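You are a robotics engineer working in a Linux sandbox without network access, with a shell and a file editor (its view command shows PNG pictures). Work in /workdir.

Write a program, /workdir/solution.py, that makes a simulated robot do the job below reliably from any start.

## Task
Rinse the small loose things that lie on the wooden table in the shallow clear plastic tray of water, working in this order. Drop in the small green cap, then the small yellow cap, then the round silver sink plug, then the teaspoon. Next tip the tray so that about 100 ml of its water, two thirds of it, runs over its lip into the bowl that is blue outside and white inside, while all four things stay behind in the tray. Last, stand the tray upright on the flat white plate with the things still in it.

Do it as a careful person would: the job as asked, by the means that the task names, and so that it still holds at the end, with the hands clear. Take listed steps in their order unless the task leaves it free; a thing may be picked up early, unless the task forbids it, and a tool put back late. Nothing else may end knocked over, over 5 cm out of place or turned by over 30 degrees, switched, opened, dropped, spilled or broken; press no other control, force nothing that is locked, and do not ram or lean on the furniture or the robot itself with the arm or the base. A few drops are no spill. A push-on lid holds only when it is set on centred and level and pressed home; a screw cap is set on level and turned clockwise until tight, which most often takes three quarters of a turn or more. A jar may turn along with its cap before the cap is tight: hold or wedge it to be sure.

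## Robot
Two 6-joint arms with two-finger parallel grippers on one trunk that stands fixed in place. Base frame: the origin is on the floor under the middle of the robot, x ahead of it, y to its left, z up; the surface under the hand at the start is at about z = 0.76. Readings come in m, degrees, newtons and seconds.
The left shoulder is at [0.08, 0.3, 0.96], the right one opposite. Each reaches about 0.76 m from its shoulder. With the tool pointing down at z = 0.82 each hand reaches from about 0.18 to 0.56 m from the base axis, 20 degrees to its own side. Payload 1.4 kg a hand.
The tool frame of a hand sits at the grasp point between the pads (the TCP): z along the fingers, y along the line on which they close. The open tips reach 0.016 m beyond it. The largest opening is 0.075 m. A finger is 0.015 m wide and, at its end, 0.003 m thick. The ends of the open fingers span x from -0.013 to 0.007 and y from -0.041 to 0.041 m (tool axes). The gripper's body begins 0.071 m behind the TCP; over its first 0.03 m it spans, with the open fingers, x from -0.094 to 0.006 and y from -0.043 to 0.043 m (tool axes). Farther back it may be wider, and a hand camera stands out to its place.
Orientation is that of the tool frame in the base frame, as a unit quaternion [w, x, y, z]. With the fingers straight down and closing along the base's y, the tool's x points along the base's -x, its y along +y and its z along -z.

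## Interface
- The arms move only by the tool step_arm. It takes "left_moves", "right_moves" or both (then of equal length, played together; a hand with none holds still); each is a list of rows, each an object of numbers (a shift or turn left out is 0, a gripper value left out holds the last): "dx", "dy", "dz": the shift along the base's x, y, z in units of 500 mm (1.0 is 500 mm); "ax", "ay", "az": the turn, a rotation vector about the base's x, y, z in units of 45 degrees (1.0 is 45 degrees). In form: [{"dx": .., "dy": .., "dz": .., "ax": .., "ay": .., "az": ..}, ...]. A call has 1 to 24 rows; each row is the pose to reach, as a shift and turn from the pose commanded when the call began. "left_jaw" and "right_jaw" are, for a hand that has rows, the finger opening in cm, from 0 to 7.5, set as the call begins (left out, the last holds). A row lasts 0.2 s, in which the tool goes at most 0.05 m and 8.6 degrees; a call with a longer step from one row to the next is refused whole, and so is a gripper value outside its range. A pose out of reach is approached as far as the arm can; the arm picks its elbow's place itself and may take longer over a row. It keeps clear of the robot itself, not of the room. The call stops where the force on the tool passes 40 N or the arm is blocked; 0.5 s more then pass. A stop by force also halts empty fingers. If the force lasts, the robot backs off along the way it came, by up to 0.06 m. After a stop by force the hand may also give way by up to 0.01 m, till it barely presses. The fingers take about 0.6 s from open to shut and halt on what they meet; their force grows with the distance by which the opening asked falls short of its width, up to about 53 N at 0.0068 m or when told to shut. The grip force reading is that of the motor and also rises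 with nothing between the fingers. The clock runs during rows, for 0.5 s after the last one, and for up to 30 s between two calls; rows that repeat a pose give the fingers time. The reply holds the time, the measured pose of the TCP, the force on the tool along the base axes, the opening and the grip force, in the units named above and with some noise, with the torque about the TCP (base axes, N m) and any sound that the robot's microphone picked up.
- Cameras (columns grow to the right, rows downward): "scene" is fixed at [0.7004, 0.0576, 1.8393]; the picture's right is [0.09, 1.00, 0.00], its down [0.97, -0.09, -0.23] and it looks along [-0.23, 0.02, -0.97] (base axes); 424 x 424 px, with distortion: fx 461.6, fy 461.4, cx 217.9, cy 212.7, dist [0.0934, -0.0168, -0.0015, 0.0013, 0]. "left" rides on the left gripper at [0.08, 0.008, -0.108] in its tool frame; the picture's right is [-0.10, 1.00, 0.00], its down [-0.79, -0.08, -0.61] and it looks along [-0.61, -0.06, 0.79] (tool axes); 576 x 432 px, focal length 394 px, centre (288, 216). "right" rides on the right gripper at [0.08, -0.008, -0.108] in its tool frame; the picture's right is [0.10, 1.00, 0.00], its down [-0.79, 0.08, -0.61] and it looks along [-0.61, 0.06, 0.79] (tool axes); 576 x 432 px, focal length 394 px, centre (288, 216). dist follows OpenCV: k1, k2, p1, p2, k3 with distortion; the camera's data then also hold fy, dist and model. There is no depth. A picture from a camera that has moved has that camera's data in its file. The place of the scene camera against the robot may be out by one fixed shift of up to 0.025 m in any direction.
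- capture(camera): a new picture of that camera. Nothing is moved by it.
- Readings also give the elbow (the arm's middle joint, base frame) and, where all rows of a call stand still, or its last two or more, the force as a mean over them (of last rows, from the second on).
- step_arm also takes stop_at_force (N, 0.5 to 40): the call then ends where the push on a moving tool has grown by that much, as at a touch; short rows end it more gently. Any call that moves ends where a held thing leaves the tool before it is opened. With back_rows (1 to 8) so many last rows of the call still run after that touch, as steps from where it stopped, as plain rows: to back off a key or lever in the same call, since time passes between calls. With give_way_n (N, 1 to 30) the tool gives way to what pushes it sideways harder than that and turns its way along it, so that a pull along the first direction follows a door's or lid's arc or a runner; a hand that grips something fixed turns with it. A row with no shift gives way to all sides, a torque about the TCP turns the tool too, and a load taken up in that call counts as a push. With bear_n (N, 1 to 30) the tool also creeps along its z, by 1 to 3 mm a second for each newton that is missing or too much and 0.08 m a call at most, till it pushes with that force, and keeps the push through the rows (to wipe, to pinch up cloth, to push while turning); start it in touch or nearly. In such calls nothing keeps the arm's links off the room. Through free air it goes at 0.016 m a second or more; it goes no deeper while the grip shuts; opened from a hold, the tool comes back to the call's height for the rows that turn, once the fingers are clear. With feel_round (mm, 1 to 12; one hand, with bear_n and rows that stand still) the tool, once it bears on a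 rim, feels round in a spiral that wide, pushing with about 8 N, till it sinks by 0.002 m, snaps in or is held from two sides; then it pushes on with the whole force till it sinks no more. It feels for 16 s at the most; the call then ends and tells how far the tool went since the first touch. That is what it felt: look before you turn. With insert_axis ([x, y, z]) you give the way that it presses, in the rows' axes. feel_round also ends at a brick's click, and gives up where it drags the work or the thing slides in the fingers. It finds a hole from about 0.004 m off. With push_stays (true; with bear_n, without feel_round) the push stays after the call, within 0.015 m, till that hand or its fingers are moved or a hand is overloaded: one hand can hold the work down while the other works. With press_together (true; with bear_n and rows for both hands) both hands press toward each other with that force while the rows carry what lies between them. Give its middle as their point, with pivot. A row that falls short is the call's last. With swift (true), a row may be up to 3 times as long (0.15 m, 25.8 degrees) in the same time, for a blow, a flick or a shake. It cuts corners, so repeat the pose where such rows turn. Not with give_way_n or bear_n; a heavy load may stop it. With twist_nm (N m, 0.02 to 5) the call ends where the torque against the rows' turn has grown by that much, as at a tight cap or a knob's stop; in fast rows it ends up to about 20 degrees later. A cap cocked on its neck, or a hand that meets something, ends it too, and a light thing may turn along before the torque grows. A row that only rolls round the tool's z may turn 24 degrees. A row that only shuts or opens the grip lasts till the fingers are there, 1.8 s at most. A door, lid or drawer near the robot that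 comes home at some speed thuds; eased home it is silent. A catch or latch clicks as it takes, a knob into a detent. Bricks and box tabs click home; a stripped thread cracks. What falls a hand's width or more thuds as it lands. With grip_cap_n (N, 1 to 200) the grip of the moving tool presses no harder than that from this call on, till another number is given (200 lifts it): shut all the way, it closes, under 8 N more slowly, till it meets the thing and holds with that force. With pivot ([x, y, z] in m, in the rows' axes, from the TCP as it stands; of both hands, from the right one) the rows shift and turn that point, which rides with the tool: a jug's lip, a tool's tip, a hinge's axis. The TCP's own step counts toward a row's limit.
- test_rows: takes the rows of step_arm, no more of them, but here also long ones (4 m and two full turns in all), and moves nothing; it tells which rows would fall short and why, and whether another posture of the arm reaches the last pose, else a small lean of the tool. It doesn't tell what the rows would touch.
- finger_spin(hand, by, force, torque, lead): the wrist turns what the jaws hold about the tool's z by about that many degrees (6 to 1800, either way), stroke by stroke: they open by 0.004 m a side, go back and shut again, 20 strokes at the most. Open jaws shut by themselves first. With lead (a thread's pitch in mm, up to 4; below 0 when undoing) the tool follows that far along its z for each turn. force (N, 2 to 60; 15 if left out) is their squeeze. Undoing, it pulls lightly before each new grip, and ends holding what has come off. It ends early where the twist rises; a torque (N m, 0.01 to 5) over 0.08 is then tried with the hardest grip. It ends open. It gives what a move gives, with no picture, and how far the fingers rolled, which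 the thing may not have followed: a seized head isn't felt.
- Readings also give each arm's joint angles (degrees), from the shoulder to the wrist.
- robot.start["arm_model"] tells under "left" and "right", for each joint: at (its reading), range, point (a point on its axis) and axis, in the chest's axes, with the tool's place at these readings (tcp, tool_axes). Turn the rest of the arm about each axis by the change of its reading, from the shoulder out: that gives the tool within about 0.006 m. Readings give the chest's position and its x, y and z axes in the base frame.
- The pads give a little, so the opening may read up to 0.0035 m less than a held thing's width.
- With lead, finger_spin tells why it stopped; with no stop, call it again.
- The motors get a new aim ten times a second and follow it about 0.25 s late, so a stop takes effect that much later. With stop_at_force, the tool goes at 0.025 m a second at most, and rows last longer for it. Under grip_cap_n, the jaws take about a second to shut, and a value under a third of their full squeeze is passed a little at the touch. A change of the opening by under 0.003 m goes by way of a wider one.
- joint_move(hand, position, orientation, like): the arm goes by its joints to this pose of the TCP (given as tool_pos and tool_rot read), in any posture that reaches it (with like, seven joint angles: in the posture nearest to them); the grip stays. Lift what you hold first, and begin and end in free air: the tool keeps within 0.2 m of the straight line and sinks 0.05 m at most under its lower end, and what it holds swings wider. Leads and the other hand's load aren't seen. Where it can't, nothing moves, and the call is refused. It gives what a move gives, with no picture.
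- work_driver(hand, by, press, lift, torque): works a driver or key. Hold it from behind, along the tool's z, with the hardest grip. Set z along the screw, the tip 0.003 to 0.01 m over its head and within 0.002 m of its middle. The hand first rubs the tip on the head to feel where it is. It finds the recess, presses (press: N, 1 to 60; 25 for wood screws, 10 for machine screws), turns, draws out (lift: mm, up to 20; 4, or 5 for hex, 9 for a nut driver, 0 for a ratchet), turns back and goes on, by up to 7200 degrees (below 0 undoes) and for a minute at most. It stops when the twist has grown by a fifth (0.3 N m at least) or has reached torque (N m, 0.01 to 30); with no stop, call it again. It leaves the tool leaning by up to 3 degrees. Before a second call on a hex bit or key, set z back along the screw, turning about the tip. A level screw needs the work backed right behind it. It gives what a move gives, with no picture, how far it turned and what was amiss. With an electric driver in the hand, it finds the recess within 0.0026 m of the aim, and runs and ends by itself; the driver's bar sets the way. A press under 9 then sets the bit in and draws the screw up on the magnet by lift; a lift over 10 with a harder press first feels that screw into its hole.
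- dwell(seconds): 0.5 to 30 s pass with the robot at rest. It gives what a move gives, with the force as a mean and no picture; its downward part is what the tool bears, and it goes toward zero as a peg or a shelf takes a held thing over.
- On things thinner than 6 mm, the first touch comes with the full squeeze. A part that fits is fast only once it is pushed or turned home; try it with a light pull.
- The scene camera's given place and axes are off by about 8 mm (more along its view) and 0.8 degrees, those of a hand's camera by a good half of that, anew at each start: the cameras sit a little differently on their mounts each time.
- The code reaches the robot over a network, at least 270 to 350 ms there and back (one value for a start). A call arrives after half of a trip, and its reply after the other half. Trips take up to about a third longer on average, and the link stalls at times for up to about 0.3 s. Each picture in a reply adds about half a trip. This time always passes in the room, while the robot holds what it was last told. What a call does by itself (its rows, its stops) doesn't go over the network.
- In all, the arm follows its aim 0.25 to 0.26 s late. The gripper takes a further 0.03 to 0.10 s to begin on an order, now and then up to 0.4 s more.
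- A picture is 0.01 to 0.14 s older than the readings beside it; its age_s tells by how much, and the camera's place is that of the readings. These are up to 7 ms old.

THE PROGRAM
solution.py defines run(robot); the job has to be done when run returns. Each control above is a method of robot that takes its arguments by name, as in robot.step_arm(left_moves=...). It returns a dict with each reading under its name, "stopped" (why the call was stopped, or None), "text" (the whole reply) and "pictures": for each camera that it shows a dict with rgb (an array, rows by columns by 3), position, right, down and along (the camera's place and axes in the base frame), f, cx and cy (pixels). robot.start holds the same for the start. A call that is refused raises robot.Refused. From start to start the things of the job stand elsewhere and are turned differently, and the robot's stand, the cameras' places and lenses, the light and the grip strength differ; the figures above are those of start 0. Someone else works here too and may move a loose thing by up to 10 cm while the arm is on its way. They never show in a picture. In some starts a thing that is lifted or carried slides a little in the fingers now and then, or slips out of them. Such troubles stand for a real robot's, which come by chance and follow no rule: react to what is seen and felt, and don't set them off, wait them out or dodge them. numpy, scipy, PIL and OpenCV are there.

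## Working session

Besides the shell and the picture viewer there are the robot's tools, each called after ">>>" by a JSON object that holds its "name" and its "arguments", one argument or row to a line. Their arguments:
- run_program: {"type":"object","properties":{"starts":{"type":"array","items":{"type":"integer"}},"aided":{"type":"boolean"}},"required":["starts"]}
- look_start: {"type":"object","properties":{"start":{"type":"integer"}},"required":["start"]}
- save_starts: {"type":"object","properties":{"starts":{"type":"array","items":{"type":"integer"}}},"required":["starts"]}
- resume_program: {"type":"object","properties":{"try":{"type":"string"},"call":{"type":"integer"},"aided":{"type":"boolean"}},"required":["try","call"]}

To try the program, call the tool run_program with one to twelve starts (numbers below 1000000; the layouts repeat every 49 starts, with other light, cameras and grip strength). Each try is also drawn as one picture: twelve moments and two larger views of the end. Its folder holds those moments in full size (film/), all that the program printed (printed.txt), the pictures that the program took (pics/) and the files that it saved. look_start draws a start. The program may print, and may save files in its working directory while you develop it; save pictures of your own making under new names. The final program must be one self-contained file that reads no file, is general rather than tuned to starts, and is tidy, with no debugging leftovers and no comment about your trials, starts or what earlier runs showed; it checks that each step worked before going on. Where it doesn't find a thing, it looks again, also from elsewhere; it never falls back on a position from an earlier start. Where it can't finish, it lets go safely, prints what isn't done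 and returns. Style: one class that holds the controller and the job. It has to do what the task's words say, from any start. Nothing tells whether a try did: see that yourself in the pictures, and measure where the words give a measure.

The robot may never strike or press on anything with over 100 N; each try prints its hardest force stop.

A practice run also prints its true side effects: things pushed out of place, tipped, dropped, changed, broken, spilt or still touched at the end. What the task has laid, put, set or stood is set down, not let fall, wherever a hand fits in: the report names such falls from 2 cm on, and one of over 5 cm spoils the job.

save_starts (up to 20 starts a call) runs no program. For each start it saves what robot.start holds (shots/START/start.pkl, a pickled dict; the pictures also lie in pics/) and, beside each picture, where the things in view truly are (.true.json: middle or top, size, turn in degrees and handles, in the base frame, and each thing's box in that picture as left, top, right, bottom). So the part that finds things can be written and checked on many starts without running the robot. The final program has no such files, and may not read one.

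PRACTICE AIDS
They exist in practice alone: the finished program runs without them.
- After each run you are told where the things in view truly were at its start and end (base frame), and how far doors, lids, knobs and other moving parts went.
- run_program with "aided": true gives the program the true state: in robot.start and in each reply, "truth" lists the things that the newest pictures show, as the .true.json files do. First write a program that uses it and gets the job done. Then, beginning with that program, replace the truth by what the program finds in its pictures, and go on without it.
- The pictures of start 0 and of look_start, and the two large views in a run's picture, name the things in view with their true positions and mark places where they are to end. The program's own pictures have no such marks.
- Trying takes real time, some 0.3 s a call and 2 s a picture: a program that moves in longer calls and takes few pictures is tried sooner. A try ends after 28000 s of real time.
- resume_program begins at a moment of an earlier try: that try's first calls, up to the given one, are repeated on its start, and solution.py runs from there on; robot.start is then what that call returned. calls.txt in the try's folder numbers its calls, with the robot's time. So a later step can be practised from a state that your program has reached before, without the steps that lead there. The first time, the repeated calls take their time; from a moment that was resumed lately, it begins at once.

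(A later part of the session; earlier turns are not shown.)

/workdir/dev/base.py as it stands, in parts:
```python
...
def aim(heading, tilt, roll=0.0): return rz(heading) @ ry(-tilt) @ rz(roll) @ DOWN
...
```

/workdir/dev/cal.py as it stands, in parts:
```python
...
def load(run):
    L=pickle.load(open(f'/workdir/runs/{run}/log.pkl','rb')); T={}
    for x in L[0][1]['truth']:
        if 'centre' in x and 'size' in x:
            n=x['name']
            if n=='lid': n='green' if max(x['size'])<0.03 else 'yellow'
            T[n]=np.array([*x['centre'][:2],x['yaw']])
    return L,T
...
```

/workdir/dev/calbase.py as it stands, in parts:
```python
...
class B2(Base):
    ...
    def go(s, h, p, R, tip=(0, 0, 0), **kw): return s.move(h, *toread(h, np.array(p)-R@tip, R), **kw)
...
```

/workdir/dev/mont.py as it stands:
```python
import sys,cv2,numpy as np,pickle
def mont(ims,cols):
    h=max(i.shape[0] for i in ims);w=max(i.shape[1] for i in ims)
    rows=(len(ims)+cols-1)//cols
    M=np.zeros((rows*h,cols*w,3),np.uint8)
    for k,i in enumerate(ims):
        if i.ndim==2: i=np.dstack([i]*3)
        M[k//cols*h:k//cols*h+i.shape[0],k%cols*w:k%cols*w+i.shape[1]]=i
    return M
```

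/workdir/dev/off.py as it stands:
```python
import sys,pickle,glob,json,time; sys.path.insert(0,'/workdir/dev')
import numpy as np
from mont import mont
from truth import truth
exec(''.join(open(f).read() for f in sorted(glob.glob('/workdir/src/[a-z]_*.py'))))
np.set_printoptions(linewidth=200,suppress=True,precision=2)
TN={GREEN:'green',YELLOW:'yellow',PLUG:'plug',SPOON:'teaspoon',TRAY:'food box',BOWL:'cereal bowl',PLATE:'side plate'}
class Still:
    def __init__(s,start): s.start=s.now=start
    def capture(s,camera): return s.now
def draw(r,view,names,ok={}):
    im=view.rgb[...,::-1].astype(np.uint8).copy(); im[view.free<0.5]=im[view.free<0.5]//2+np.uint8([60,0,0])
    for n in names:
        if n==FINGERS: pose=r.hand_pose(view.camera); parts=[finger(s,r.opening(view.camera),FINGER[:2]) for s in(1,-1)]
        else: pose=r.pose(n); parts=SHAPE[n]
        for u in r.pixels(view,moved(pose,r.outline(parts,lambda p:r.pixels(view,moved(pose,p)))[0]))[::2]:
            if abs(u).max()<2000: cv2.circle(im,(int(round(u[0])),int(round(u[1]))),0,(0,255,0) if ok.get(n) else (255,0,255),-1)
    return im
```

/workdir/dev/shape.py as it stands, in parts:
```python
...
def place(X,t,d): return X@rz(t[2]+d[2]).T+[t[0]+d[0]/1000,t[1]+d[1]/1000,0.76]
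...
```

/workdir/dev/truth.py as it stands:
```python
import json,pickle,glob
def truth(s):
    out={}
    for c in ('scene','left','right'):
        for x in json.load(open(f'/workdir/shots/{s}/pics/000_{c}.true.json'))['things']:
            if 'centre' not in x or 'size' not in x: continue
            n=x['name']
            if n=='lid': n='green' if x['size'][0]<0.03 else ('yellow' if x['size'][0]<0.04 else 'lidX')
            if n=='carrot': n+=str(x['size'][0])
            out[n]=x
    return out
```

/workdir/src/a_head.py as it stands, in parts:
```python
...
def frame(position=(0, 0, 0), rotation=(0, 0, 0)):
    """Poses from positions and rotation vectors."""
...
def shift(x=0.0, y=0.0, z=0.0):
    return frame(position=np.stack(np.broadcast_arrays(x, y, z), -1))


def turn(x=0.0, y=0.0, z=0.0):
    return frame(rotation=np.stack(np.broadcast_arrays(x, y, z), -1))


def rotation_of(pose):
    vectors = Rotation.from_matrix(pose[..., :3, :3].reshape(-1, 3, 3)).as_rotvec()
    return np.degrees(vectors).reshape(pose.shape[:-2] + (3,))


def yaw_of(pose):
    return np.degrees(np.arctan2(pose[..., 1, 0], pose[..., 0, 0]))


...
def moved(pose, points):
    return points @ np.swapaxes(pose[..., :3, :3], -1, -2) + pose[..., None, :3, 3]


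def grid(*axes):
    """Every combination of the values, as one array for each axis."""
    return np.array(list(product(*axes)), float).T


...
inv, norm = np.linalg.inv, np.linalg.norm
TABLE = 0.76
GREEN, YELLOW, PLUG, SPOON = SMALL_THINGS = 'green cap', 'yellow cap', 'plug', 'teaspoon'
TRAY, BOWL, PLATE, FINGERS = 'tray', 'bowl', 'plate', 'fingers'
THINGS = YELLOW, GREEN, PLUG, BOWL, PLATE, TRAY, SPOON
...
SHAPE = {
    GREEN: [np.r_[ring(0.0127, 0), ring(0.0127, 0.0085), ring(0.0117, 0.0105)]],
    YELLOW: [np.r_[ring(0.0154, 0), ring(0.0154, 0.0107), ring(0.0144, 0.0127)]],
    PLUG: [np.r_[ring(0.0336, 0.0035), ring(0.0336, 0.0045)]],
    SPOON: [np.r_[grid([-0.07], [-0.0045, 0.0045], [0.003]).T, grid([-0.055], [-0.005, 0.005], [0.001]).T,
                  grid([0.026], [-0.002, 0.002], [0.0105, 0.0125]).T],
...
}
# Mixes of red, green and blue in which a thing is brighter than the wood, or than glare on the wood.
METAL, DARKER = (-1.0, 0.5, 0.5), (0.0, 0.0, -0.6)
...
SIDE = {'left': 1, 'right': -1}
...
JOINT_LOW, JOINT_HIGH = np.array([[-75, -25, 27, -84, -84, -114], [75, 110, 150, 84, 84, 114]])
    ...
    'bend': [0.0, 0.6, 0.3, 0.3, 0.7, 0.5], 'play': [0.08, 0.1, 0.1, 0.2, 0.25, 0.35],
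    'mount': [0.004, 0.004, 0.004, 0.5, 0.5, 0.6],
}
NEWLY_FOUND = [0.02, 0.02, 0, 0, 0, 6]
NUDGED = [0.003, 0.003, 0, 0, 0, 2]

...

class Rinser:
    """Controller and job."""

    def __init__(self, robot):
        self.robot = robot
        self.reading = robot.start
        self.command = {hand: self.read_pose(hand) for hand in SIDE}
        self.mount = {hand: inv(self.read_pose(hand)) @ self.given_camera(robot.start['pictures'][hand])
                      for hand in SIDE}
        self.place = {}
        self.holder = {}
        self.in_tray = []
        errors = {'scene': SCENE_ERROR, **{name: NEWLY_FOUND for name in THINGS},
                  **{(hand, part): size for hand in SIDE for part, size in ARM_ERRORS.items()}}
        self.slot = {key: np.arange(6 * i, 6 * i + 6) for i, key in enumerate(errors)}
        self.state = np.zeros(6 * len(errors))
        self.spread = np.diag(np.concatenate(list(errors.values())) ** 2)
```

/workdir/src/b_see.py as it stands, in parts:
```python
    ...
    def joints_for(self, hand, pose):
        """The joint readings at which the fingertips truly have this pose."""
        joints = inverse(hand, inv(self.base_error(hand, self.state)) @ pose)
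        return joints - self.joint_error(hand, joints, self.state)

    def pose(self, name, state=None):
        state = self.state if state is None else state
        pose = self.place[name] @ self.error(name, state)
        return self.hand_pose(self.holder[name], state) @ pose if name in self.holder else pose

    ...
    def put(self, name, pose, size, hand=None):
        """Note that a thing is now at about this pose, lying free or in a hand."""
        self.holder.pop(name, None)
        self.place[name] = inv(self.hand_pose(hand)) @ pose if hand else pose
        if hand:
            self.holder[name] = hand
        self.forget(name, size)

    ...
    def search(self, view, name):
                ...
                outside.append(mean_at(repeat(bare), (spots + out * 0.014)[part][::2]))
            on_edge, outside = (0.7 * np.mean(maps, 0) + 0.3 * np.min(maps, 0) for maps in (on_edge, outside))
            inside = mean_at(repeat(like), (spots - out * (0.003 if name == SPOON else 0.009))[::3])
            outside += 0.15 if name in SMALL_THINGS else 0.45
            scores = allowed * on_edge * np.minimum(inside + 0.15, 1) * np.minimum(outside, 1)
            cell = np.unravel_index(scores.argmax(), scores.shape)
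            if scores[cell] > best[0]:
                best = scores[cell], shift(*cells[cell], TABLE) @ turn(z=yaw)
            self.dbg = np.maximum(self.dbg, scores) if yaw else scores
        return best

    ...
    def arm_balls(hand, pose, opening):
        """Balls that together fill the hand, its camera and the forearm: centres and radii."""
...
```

```bash
cd /workdir; python3 - <<'E'
s=open('src/a_head.py').read()
s=s.replace('''def rotation_of(pose):''','''def aim(heading, tilt, lean=0.0):
    """Fingers pointing down, then tilted toward the heading and leant to its side."""
    return turn(z=heading) @ turn(x=lean) @ turn(y=180 - tilt)


def rotation_of(pose):''')
s=s.replace("'mount': [0.004, 0.004, 0.004, 0.5, 0.5, 0.6]","'mount': [0.003, 0.003, 0.006, 0.5, 0.5, 0.6]")
s=s.replace('''# Mixes of red''','''HEIGHT = {GREEN: 0.011, YELLOW: 0.013, PLUG: 0.027, SPOON: 0.014, TRAY: 0.061, BOWL: 0.068, PLATE: 0.02}
# Mixes of red''')
s=s.replace('''NUDGED = ''','''POUR_ANGLE = 57
NUDGED = ''')
open('src/a_head.py','w').write(s)
s=open('src/b_see.py').read()
s=s.replace("            self.dbg = np.maximum(self.dbg, scores) if yaw else scores\n","")
open('src/b_see.py','w').write(s)
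E
cat > src/c_plan.py <<'E'

    # ------------------------------------------------------------------ choosing poses

    def distance_from(self, name, points):
        """Distance of points from a standing thing; of the tray, from its walls."""
        half = np.concatenate(SHAPE[name])[:, :2].max(0)
        corner = 0.027 if name == TRAY else half.min()
        local = moved(inv(self.pose(name)), points)
        beyond, over = abs(local[..., :2]) - half + corner, local[..., 2] - HEIGHT[name]
        aside = norm(np.maximum(beyond, 0), axis=-1) + np.minimum(beyond.max(-1), 0) - corner
        if name == TRAY:
            aside = abs(aside + 0.003 - 0.1 * np.minimum(over, 0)) - 0.003
        return np.hypot(np.maximum(aside, 0), np.maximum(over, 0))

    def strain(self, hand, poses, opening, handled=None):
        """Cost of hand poses: it grows toward a joint's end or an obstacle, and is infinite beyond."""
        joints = self.joints_for(hand, poses)
        margins = np.minimum(joints - JOINT_LOW, JOINT_HIGH - joints)
        within = margins.min(-1) > 0
        costs = np.where(within, np.exp(-abs(margins) / 8).sum(-1), np.inf)
        if within.any():
            centres, radii = self.arm_balls(hand, poses[within], opening)
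            gaps = [self.distance_from(name, centres) for name in self.place if name != handled]
            gaps = (np.array([np.where(radii > 0.008, centres[..., 2] - TABLE, 1), *gaps]) - 1.2 * radii).min(-1)
            costs[within] += np.where(gaps > 0, 2 * np.exp(-abs(gaps) / 0.006), np.inf).sum(0)
        return costs

    @staticmethod
    def grips(name):
        """Ways to hold a thing, as poses of the hand in the thing's frame, and their costs."""
        if name == TRAY:
            heading, tilt = grid([-90, 90], [0, 15, 28, 36, 44])
            over_rim = shift(-0.078, 0, 0.06) @ turn(y=-11) @ turn(z=heading)
            return over_rim @ shift((tilt - 15) * 0.0004, 0, -0.022) @ aim(0, tilt), ((tilt - 20) / 35) ** 2
        if name == SPOON:
            heading, tilt, lean = grid([0, 180], [0, 15, 28, 38], [-24, -12, 0, 12, 24])
            return shift(0.003, 0, 0.008) @ aim(heading, tilt, lean), ((tilt - 15) / 60) ** 2 + (lean / 28) ** 2
        tilt = np.array([0, 10, 20, 28, 35, 42])
        return shift(z=0.02 if name == PLUG else 0.007) @ aim(0, tilt), ((tilt - 15) / 50) ** 2

    def pick_poses(self, name):
        """The poses that a thing can be taken to have: it looks the same, or the fingers turn it so."""
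        yaw = np.array({TRAY: [0, 180], SPOON: range(-30, 31, 10)}.get(name, range(0, 360, 10)))
        return (self.pose(name) @ turn(z=yaw))[:, None], (yaw / 25) ** 2 * (name == SPOON)

    def drop_poses(self, name):
        """Poses in the tray from which to let a small thing go."""
        if name == SPOON:
            yaw, side, pitch, roll = grid([0, 180], [-0.017, 0.017], [-10, 0, 10, 20], [-36, -18, 0, 18, 36])
            poses = turn(z=yaw) @ shift(0, side, 0.045 + abs(pitch) * 0.0006) @ turn(y=pitch) @ turn(x=roll)
            toward_plug = self.in_tray.get(PLUG, 0) * np.cos(np.radians(yaw))
            costs = ((pitch - 6) / 25) ** 2 + (roll / 45) ** 2 + np.maximum(toward_plug, 0) / 0.02
        else:
            along, yaw, pitch = grid(np.arange(-3, 4) * 0.015, range(0, 360, 10), [-20, -10, 0, 10])
            poses = shift(along, 0, 0.043 if name == PLUG else 0.038) @ turn(z=yaw) @ turn(y=pitch)
            costs = (pitch / 30) ** 2 + ((along / 0.03) ** 4 if name == PLUG else 0.5 - abs(along) / 0.09)
            costs = costs + sum(abs(along - other) < 0.025 for other in self.in_tray.values())
        return (self.pose(TRAY) @ poses)[:, None], costs

    def pour_poses(self):
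        """Ways round the bowl to tip the tray over it."""
        over_bowl = frame(self.pose(BOWL)[:3, 3]) @ turn(z=np.arange(0, 360, 10))
        return over_bowl[:, None] @ tipped(np.array([0, 30, POUR_ANGLE + 3])), np.zeros(len(over_bowl))

    def plate_poses(self):
        x, y, yaw = grid([-0.02, -0.01, 0], [-0.008, 0, 0.008], range(0, 360, 10))
        poses = frame(self.pose(PLATE)[:3, 3]) @ shift(x, y, 0.012) @ turn(z=yaw)
        return poses[:, None], (x ** 2 + y ** 2) / 0.02 ** 2

    def leg_costs(self, hand, name, grips, leg):
        """Cost of each grip with each way to do a leg of a thing's journey."""
        poses, costs = leg
        return self.strain(hand, poses @ grips[:, None, None], WIDTH[name] + 0.012, name).max(-1) + costs
E
cat >> src/a_head.py <<'E'
E
python3 - <<'E'
s=open('/workdir/src/a_head.py').read()
s=s.replace('''class Rinser:''','''def tipped(angle):
    """Pose of the tray when it is tipped so far with its lip over the foot of the bowl."""
    return shift(z=np.interp(angle, [0, 30, 45], [0.156, 0.125, 0.115])) @ turn(y=angle) @ shift(-0.081, 0, -0.06)


class Rinser:''')
s=s.replace("# Mixes of red","WIDTH = {GREEN: 0.0265, YELLOW: 0.0306, PLUG: 0.02, SPOON: 0.005, TRAY: 0.006}\n# Mixes of red")
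s=s.replace("self.in_tray = []","self.in_tray = {}")
open('/workdir/src/a_head.py','w').write(s)
E
cat > dev/t_plan.py <<'E'
from off import *
for st in range(40):
    start=pickle.load(open(f'/workdir/shots/{st}/start.pkl','rb')); r=Rinser(Still(start)); T=truth(st)
    for n in THINGS: r.put(n,shift(*T[TN[n]]['centre'][:2],TABLE)@turn(z=T[TN[n]]['yaw']),NUDGED)
    o='%2d'%st; t0=time.time()
    for n in SMALL_THINGS+(TRAY,):
        legs=[r.pick_poses(n)]+([r.pour_poses(),r.plate_poses()] if n==TRAY else [r.drop_poses(n)])
        G,c=r.grips(n); best=None
        for h in SIDE:
            L=[r.leg_costs(h,n,G,l) for l in legs]; tot=c+sum(l.min(1) for l in L); g=tot.argmin()
            if best is None or tot[g]<best[0]: best=tot[g],h,g,L
        tot,h,g,L=best
        o+=' | %s%4.1f g%2d'%(h[0],tot,g)
        if n!=TRAY:
            r.in_tray[n]=(inv(r.pose(TRAY))@legs[1][0][L[1][g].argmin(),0])[0,3]; del r.place[n]; o+=' %3d'%(r.in_tray[n]*1000)
        if n in(SPOON,TRAY): o+=' '+str([round(float(l[g].min() if tot<99 else l.min()),1) for l in L])
    print(o,'%.1fs'%(time.time()-t0))
E
cd dev; python3 t_plan.py
```

```text
 0 | l 0.6 g 4  44 | l 0.4 g 2 -30 | r 0.3 g 3   0 | r 1.0 g37   0 [0.2, 0.6] | l 0.2 g 7 [0.1, 0.0, 0.1] 0.8s
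 1 | r 0.8 g 4  29 | l 0.7 g 4 -45 | r 0.3 g 3   0 | r 0.8 g28   0 [0.1, 0.5] | l 0.8 g 2 [0.1, 0.0, 0.6] 0.5s
 2 | r 0.8 g 5  44 | r 0.5 g 2 -44 | r 0.2 g 3   0 | r 0.8 g17   0 [0.2, 0.5] | l 3.1 g 4 [0.0, 0.0, 2.6] 0.7s
 3 | r 0.6 g 4  30 | l 0.6 g 4 -29 | r 0.3 g 4   0 | r 0.8 g11   0 [0.0, 0.5] | l 0.5 g 3 [0.0, 0.0, 0.2] 0.8s
 4 | r 0.9 g 4  30 | l 0.4 g 3 -30 | r 0.3 g 4   0 | r 1.0 g36   0 [0.3, 0.4] | l 0.4 g 8 [0.0, 0.0, 0.2] 0.9s
 5 | r 0.4 g 3 -30 | r 0.4 g 3  29 | r 0.1 g 2   0 | r 0.8 g33   0 [0.1, 0.5] | l 0.7 g 9 [0.0, 0.0, 0.2] 0.9s
 6 | r 0.4 g 3 -29 | r 0.6 g 4  30 | r 0.2 g 3   0 | r 0.9 g31   0 [0.2, 0.5] | l 0.2 g 2 [0.0, 0.0, 0.1] 0.6s
 7 | r 0.5 g 4  30 | r 0.6 g 4 -29 | r 0.2 g 3   0 | r 1.3 g25   0 [0.1, 0.4] | l 0.5 g 8 [0.0, 0.0, 0.2] 0.9s
 8 | r 0.8 g 5 -29 | r 0.7 g 4  30 | r 0.2 g 4   0 | r 2.8 g15   0 [1.0, 0.9] | l inf g 0 [0.0, 0.0, inf] 0.5s
 9 | l 0.5 g 4 -44 | l 0.4 g 2  30 | r 0.7 g 5   0 | r 1.7 g29   0 [0.2, 0.7] | l 1.2 g 2 [0.1, 0.0, 1.0] 0.9s
10 | r 0.9 g 5  30 | l 0.9 g 5 -44 | r 0.4 g 3   0 | r 1.5 g14   0 [0.3, 0.4] | l inf g 0 [0.0, 0.0, inf] 0.6s
11 | r 0.9 g 4 -29 | l 0.5 g 3  45 | r 0.3 g 3   0 | r 0.8 g38   0 [0.0, 0.5] | l 0.8 g 2 [0.1, 0.0, 0.6] 0.8s
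12 | r 0.7 g 4 -30 | l 0.5 g 3  29 | r 0.4 g 3   0 | r 0.6 g37   0 [0.0, 0.5] | l 0.7 g 2 [0.0, 0.0, 0.6] 0.7s
13 | r 0.3 g 2 -44 | l 0.6 g 3  30 | r 0.2 g 3   0 | r 0.5 g32   0 [0.0, 0.5] | l 0.1 g 2 [0.0, 0.0, 0.1] 0.7s
14 | r 0.5 g 3 -29 | r 0.6 g 2  30 | r 0.2 g 3   0 | r 0.6 g12   0 [0.0, 0.5] | l 1.1 g 8 [0.4, 0.0, 0.5] 0.7s
15 | r 0.8 g 4 -29 | l 0.6 g 4  45 | r 0.4 g 3   0 | r 0.8 g13   0 [0.0, 0.5] | l 0.7 g 8 [0.1, 0.0, 0.4] 0.5s
16 | r 0.5 g 3  30 | l 0.4 g 2 -30 | r 0.3 g 4   0 | r 0.6 g12   0 [0.0, 0.6] | l 0.1 g 7 [0.0, 0.0, 0.1] 0.9s
17 | r 0.6 g 4  30 | l 0.5 g 3 -29 | r 0.3 g 3   0 | r 0.8 g11   0 [0.0, 0.5] | l 0.4 g 8 [0.0, 0.0, 0.2] 0.7s
18 | r 0.7 g 5  44 | r 0.5 g 2 -45 | r 0.2 g 3   0 | r 0.8 g36   0 [0.0, 0.4] | l inf g 0 [0.0, 0.0, inf] 0.6s
19 | r 0.6 g 4 -30 | l 0.4 g 2  30 | l 0.2 g 3   0 | r 0.7 g17   0 [0.0, 0.5] | l 0.1 g 6 [0.0, 0.0, 0.0] 0.6s
20 | r 0.4 g 3  30 | r 0.6 g 4 -30 | r 0.2 g 3   0 | r 0.8 g31   0 [0.0, 0.5] | l 0.2 g 2 [0.0, 0.0, 0.1] 0.6s
21 | r 0.8 g 4  29 | r 1.0 g 4 -44 | l 0.3 g 4   0 | r 0.5 g32   0 [0.0, 0.5] | l 0.4 g 3 [0.0, 0.0, 0.2] 0.4s
22 | r 0.5 g 4  29 | l 0.5 g 3 -44 | r 0.2 g 4   0 | r 0.6 g32   0 [0.0, 0.5] | l 0.2 g 7 [0.1, 0.0, 0.1] 0.7s
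23 | r 0.5 g 4  29 | r 0.5 g 4 -30 | r 0.2 g 4   0 | r 0.9 g13   0 [0.1, 0.6] | l 0.5 g 8 [0.0, 0.0, 0.2] 0.7s
24 | l inf g 0  45 | l 0.6 g 3 -29 | r 0.5 g 4  15 | r 1.7 g36   0 [0.1, 1.3] | l inf g 0 [0.0, 0.0, 2.4] 0.6s
25 | r 0.6 g 4 -29 | l 0.7 g 4  45 | r 0.2 g 4   0 | r 0.5 g32   0 [0.0, 0.5] | l 0.8 g 2 [0.0, 0.0, 0.6] 0.7s
26 | r 1.1 g 5  29 | l 1.1 g 4 -30 | r 0.5 g 4   0 | r 0.9 g36   0 [0.0, 0.5] | l 0.8 g 2 [0.0, 0.0, 0.6] 0.3s
27 | r 1.0 g 4 -30 | l 0.8 g 4  44 | r 0.4 g 3   0 | r 0.9 g13   0 [0.1, 0.6] | l 0.8 g 2 [0.1, 0.0, 0.6] 0.4s
28 | r 0.7 g 4  44 | r 0.8 g 4 -45 | r 0.3 g 3   0 | r 0.7 g17   0 [0.0, 0.5] | l 0.4 g 3 [0.0, 0.0, 0.2] 0.5s
29 | r 0.5 g 3  44 | r 0.8 g 4 -45 | r 0.3 g 3   0 | r 0.5 g32   0 [0.0, 0.5] | l 0.7 g 4 [0.0, 0.0, 0.2] 0.7s
30 | r 0.6 g 4  30 | l 0.5 g 3 -30 | r 0.3 g 4   0 | r 0.6 g12   0 [0.0, 0.5] | l 0.2 g 7 [0.0, 0.0, 0.1] 0.5s
31 | r 0.4 g 3  44 | r 0.7 g 3 -45 | r 0.2 g 3   0 | r 0.7 g28   0 [0.0, 0.4] | l 0.6 g 4 [0.0, 0.0, 0.1] 0.4s
32 | r 0.9 g 5 -30 | l 0.6 g 4  29 | r 0.4 g 4   0 | r 1.1 g27   0 [0.2, 0.9] | l 0.5 g 8 [0.0, 0.0, 0.2] 0.3s
33 | r 0.5 g 4 -29 | r 0.6 g 4  30 | r 0.2 g 3   0 | r 0.7 g28   0 [0.1, 0.4] | l 0.6 g 3 [0.0, 0.0, 0.4] 0.6s
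34 | r 0.5 g 4 -30 | r 0.7 g 4  30 | r 0.2 g 3   0 | r 0.7 g11   0 [0.0, 0.5] | l 0.4 g 8 [0.0, 0.0, 0.2] 0.8s
35 | r 0.7 g 4  30 | r 0.8 g 4 -44 | r 0.3 g 3   0 | r 0.6 g12   0 [0.0, 0.5] | l 0.1 g 2 [0.0, 0.0, 0.1] 0.6s
36 | r 0.6 g 4  29 | l 0.7 g 4 -45 | r 0.3 g 4   0 | r 0.7 g28   0 [0.0, 0.5] | l 1.0 g 2 [0.0, 0.0, 0.9] 0.5s
37 | r 0.5 g 3  29 | l 0.5 g 3 -45 | r 0.2 g 4   0 | r 0.7 g 8   0 [0.0, 0.5] | l 0.2 g 7 [0.1, 0.0, 0.1] 0.7s
38 | r 0.9 g 5 -30 | l 0.5 g 3  44 | r 0.4 g 4   0 | r 0.9 g38   0 [0.0, 0.5] | l 0.6 g 8 [0.2, 0.0, 0.2] 0.7s
39 | r 0.4 g 3  44 | r 0.7 g 3 -44 | r 0.2 g 3   0 | r 0.6 g12   0 [0.0, 0.5] | l 1.1 g 3 [0.4, 0.0, 0.4] 0.4s
```

```bash
cd /workdir; python3 - <<'E'
s=open('src/c_plan.py').read()
s=s.replace("[0, 10, 20, 28, 35, 42]","[0, 10, 20, 28, 35, 41, 46, 49]")
s=s.replace('''        x, y, yaw = grid([-0.02, -0.01, 0], [-0.008, 0, 0.008], range(0, 360, 10))
        poses = frame(self.pose(PLATE)[:3, 3]) @ shift(x, y, 0.012) @ turn(z=yaw)
        return poses[:, None], (x ** 2 + y ** 2) / 0.02 ** 2
''','''        """Poses in which the tray's held end stands on the plate; a raised far end lets the arm reach farther."""
        short, yaw, raised = grid([0, 0.01, 0.02], range(0, 360, 10), [0, 5, 10, 15])
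        poses = frame(self.pose(PLATE)[:3, 3]) @ shift(-short, 0, 0.012) @ turn(z=yaw)
        poses = poses @ shift(-0.07) @ turn(y=-raised) @ shift(0.07)
        return poses[:, None], (short / 0.015) ** 2 + (raised / 10) ** 2
''')
open('src/c_plan.py','w').write(s)
s=open('dev/t_plan.py').read()
s=s.replace("        if n in(SPOON,TRAY)","        if n==TRAY: o+=' '+str(np.unravel_index(L[2][g].argmin(),(3,36,4))[::2]).replace('np.int64','')\n        if n in(SPOON,TRAY)")
open('dev/t_plan.py','w').write(s)
E
cd dev; python3 t_plan.py | cut -d'|' -f1,2,6
cat > t_plan2.py <<'E'
from off import *
rng=np.random.default_rng(0); bad={}
for it in range(240):
    st=it%40
    start=pickle.load(open(f'/workdir/shots/{st}/start.pkl','rb')); r=Rinser(Still(start)); T=truth(st)
    for n in THINGS: r.put(n,shift(*T[TN[n]]['centre'][:2],TABLE)@turn(z=T[TN[n]]['yaw']),NUDGED)
    m=[SPOON,TRAY,BOWL][it%3]; p0=r.pose(m)
    for k in range(100):
        a=rng.uniform(0,6.28); d=rng.uniform(0.03,0.1); p=shift(d*np.cos(a),d*np.sin(a))@p0@turn(z=rng.uniform(-30,30))
        pts=moved(p,np.concatenate(SHAPE[m])*[1,1,0])
        if all(r.distance_from(n,pts).min()>0.01 for n in THINGS if n!=m) and p[0,3]<r.pose(GREEN)[0,3]+0.06 and pts[:,0].min()>r.pose(GREEN)[0,3]-0.22: break
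    r.put(m,p,NUDGED)
    for n in SMALL_THINGS+(TRAY,):
        if m==TRAY or n==m or (m==BOWL and n==TRAY):
            legs=[r.pick_poses(n)]+([r.pour_poses(),r.plate_poses()] if n==TRAY else [r.drop_poses(n)])
            G,c=r.grips(n); best=None; o=''
            for h in SIDE:
                L=[r.leg_costs(h,n,G,l) for l in legs]; tot=c+sum(l.min(1) for l in L); g=tot.argmin()
                if best is None or tot[g]<best[0]: best=tot[g],h,g,L
                o+=h[0]+str([round(float(l.min()),1) for l in L])
            if best[0]>6: print(st,'moved',m,p[:2,3],round(float(yaw_of(p))),'->',n,round(best[0],1),o)
        if n!=TRAY: del r.place[n]
E
python3 t_plan2.py
```

```text
 0 | l 0.6 g 4  44 | l 0.2 g 7 ((0), (0)) [0.1, 0.0, 0.1] 1.0s
 1 | r 0.8 g 4  29 | l 0.5 g 2 ((0), (1)) [0.1, 0.0, 0.4] 0.7s
 2 | r 0.7 g 5  44 | l 1.6 g 4 ((1), (1)) [0.0, 0.0, 1.1] 1.0s
 3 | r 0.6 g 4  30 | l 0.5 g 3 ((0), (0)) [0.0, 0.0, 0.2] 1.1s
 4 | r 0.9 g 4  30 | l 0.4 g 8 ((0), (0)) [0.0, 0.0, 0.2] 1.2s
 5 | r 0.4 g 3 -30 | l 0.6 g 8 ((0), (1)) [0.0, 0.0, 0.4] 1.2s
 6 | r 0.4 g 3 -29 | l 0.2 g 2 ((0), (0)) [0.0, 0.0, 0.1] 1.0s
 7 | r 0.5 g 4  30 | l 0.5 g 8 ((0), (0)) [0.0, 0.0, 0.2] 1.3s
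 8 | r 0.8 g 5 -29 | l 2.7 g 2 ((0), (3)) [0.0, 0.0, 2.6] 0.7s
 9 | l 0.5 g 4 -44 | l 0.6 g 2 ((0), (1)) [0.1, 0.0, 0.4] 1.0s
10 | r 0.9 g 5  30 | l 2.6 g 3 ((1), (2)) [0.4, 0.0, 1.9] 0.8s
11 | r 0.9 g 4 -29 | l 0.6 g 2 ((0), (1)) [0.1, 0.0, 0.4] 1.1s
12 | r 0.7 g 4 -30 | l 0.5 g 2 ((0), (1)) [0.0, 0.0, 0.4] 1.0s
13 | r 0.3 g 2 -44 | l 0.1 g 2 ((0), (0)) [0.0, 0.0, 0.1] 1.0s
14 | r 0.5 g 3 -29 | l 0.7 g 2 ((0), (1)) [0.1, 0.0, 0.6] 1.0s
15 | r 0.8 g 4 -29 | l 0.5 g 7 ((0), (1)) [0.0, 0.0, 0.4] 0.7s
16 | r 0.5 g 3  30 | l 0.1 g 7 ((0), (0)) [0.0, 0.0, 0.1] 1.3s
17 | r 0.6 g 4  30 | l 0.4 g 8 ((0), (0)) [0.0, 0.0, 0.2] 0.9s
18 | r 0.7 g 5  44 | l 2.3 g 3 ((1), (2)) [0.0, 0.0, 2.0] 0.9s
19 | r 0.6 g 4 -30 | l 0.1 g 6 ((0), (0)) [0.0, 0.0, 0.0] 0.9s
20 | r 0.4 g 3  30 | l 0.2 g 2 ((0), (0)) [0.0, 0.0, 0.1] 1.0s
21 | r 0.8 g 4  29 | l 0.4 g 3 ((0), (0)) [0.0, 0.0, 0.2] 0.7s
22 | r 0.5 g 4  29 | l 0.2 g 7 ((0), (0)) [0.1, 0.0, 0.1] 1.0s
23 | r 0.5 g 4  29 | l 0.5 g 8 ((0), (0)) [0.0, 0.0, 0.2] 1.0s
24 | r 1.8 g 6  30 | l 1.9 g 4 ((0), (2)) [0.0, 0.0, 1.4] 0.9s
25 | r 0.6 g 4 -29 | l 0.5 g 2 ((0), (1)) [0.0, 0.0, 0.4] 0.9s
26 | r 1.1 g 5  29 | l 0.5 g 2 ((0), (1)) [0.0, 0.0, 0.4] 0.5s
27 | r 1.0 g 4 -30 | l 0.5 g 2 ((0), (1)) [0.1, 0.0, 0.4] 0.5s
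28 | r 0.7 g 4  44 | l 0.4 g 3 ((0), (0)) [0.0, 0.0, 0.2] 0.8s
29 | r 0.5 g 3  44 | l 0.6 g 3 ((0), (1)) [0.0, 0.0, 0.4] 1.1s
30 | r 0.6 g 4  30 | l 0.2 g 7 ((0), (0)) [0.0, 0.0, 0.1] 0.8s
31 | r 0.4 g 3  44 | l 0.6 g 3 ((0), (1)) [0.0, 0.0, 0.4] 0.8s
32 | r 0.9 g 5 -30 | l 0.5 g 7 ((0), (1)) [0.0, 0.0, 0.4] 0.6s
33 | r 0.5 g 4 -29 | l 0.6 g 2 ((0), (1)) [0.0, 0.0, 0.5] 0.9s
34 | r 0.5 g 4 -30 | l 0.4 g 8 ((0), (0)) [0.0, 0.0, 0.2] 1.3s
35 | r 0.7 g 4  30 | l 0.1 g 2 ((0), (0)) [0.0, 0.0, 0.1] 0.9s
36 | r 0.6 g 4  29 | l 0.5 g 2 ((0), (1)) [0.0, 0.0, 0.4] 0.8s
37 | r 0.5 g 3  29 | l 0.2 g 7 ((0), (0)) [0.1, 0.0, 0.1] 1.1s
38 | r 0.9 g 5 -30 | l 0.6 g 8 ((0), (0)) [0.2, 0.0, 0.2] 1.1s
39 | r 0.4 g 3  44 | l 0.7 g 2 ((0), (1)) [0.0, 0.0, 0.6] 0.8s
39 moved tray [ 0.61 -0.09] -146 -> green cap inf l[inf, 1.0]r[inf, 0.3]
```

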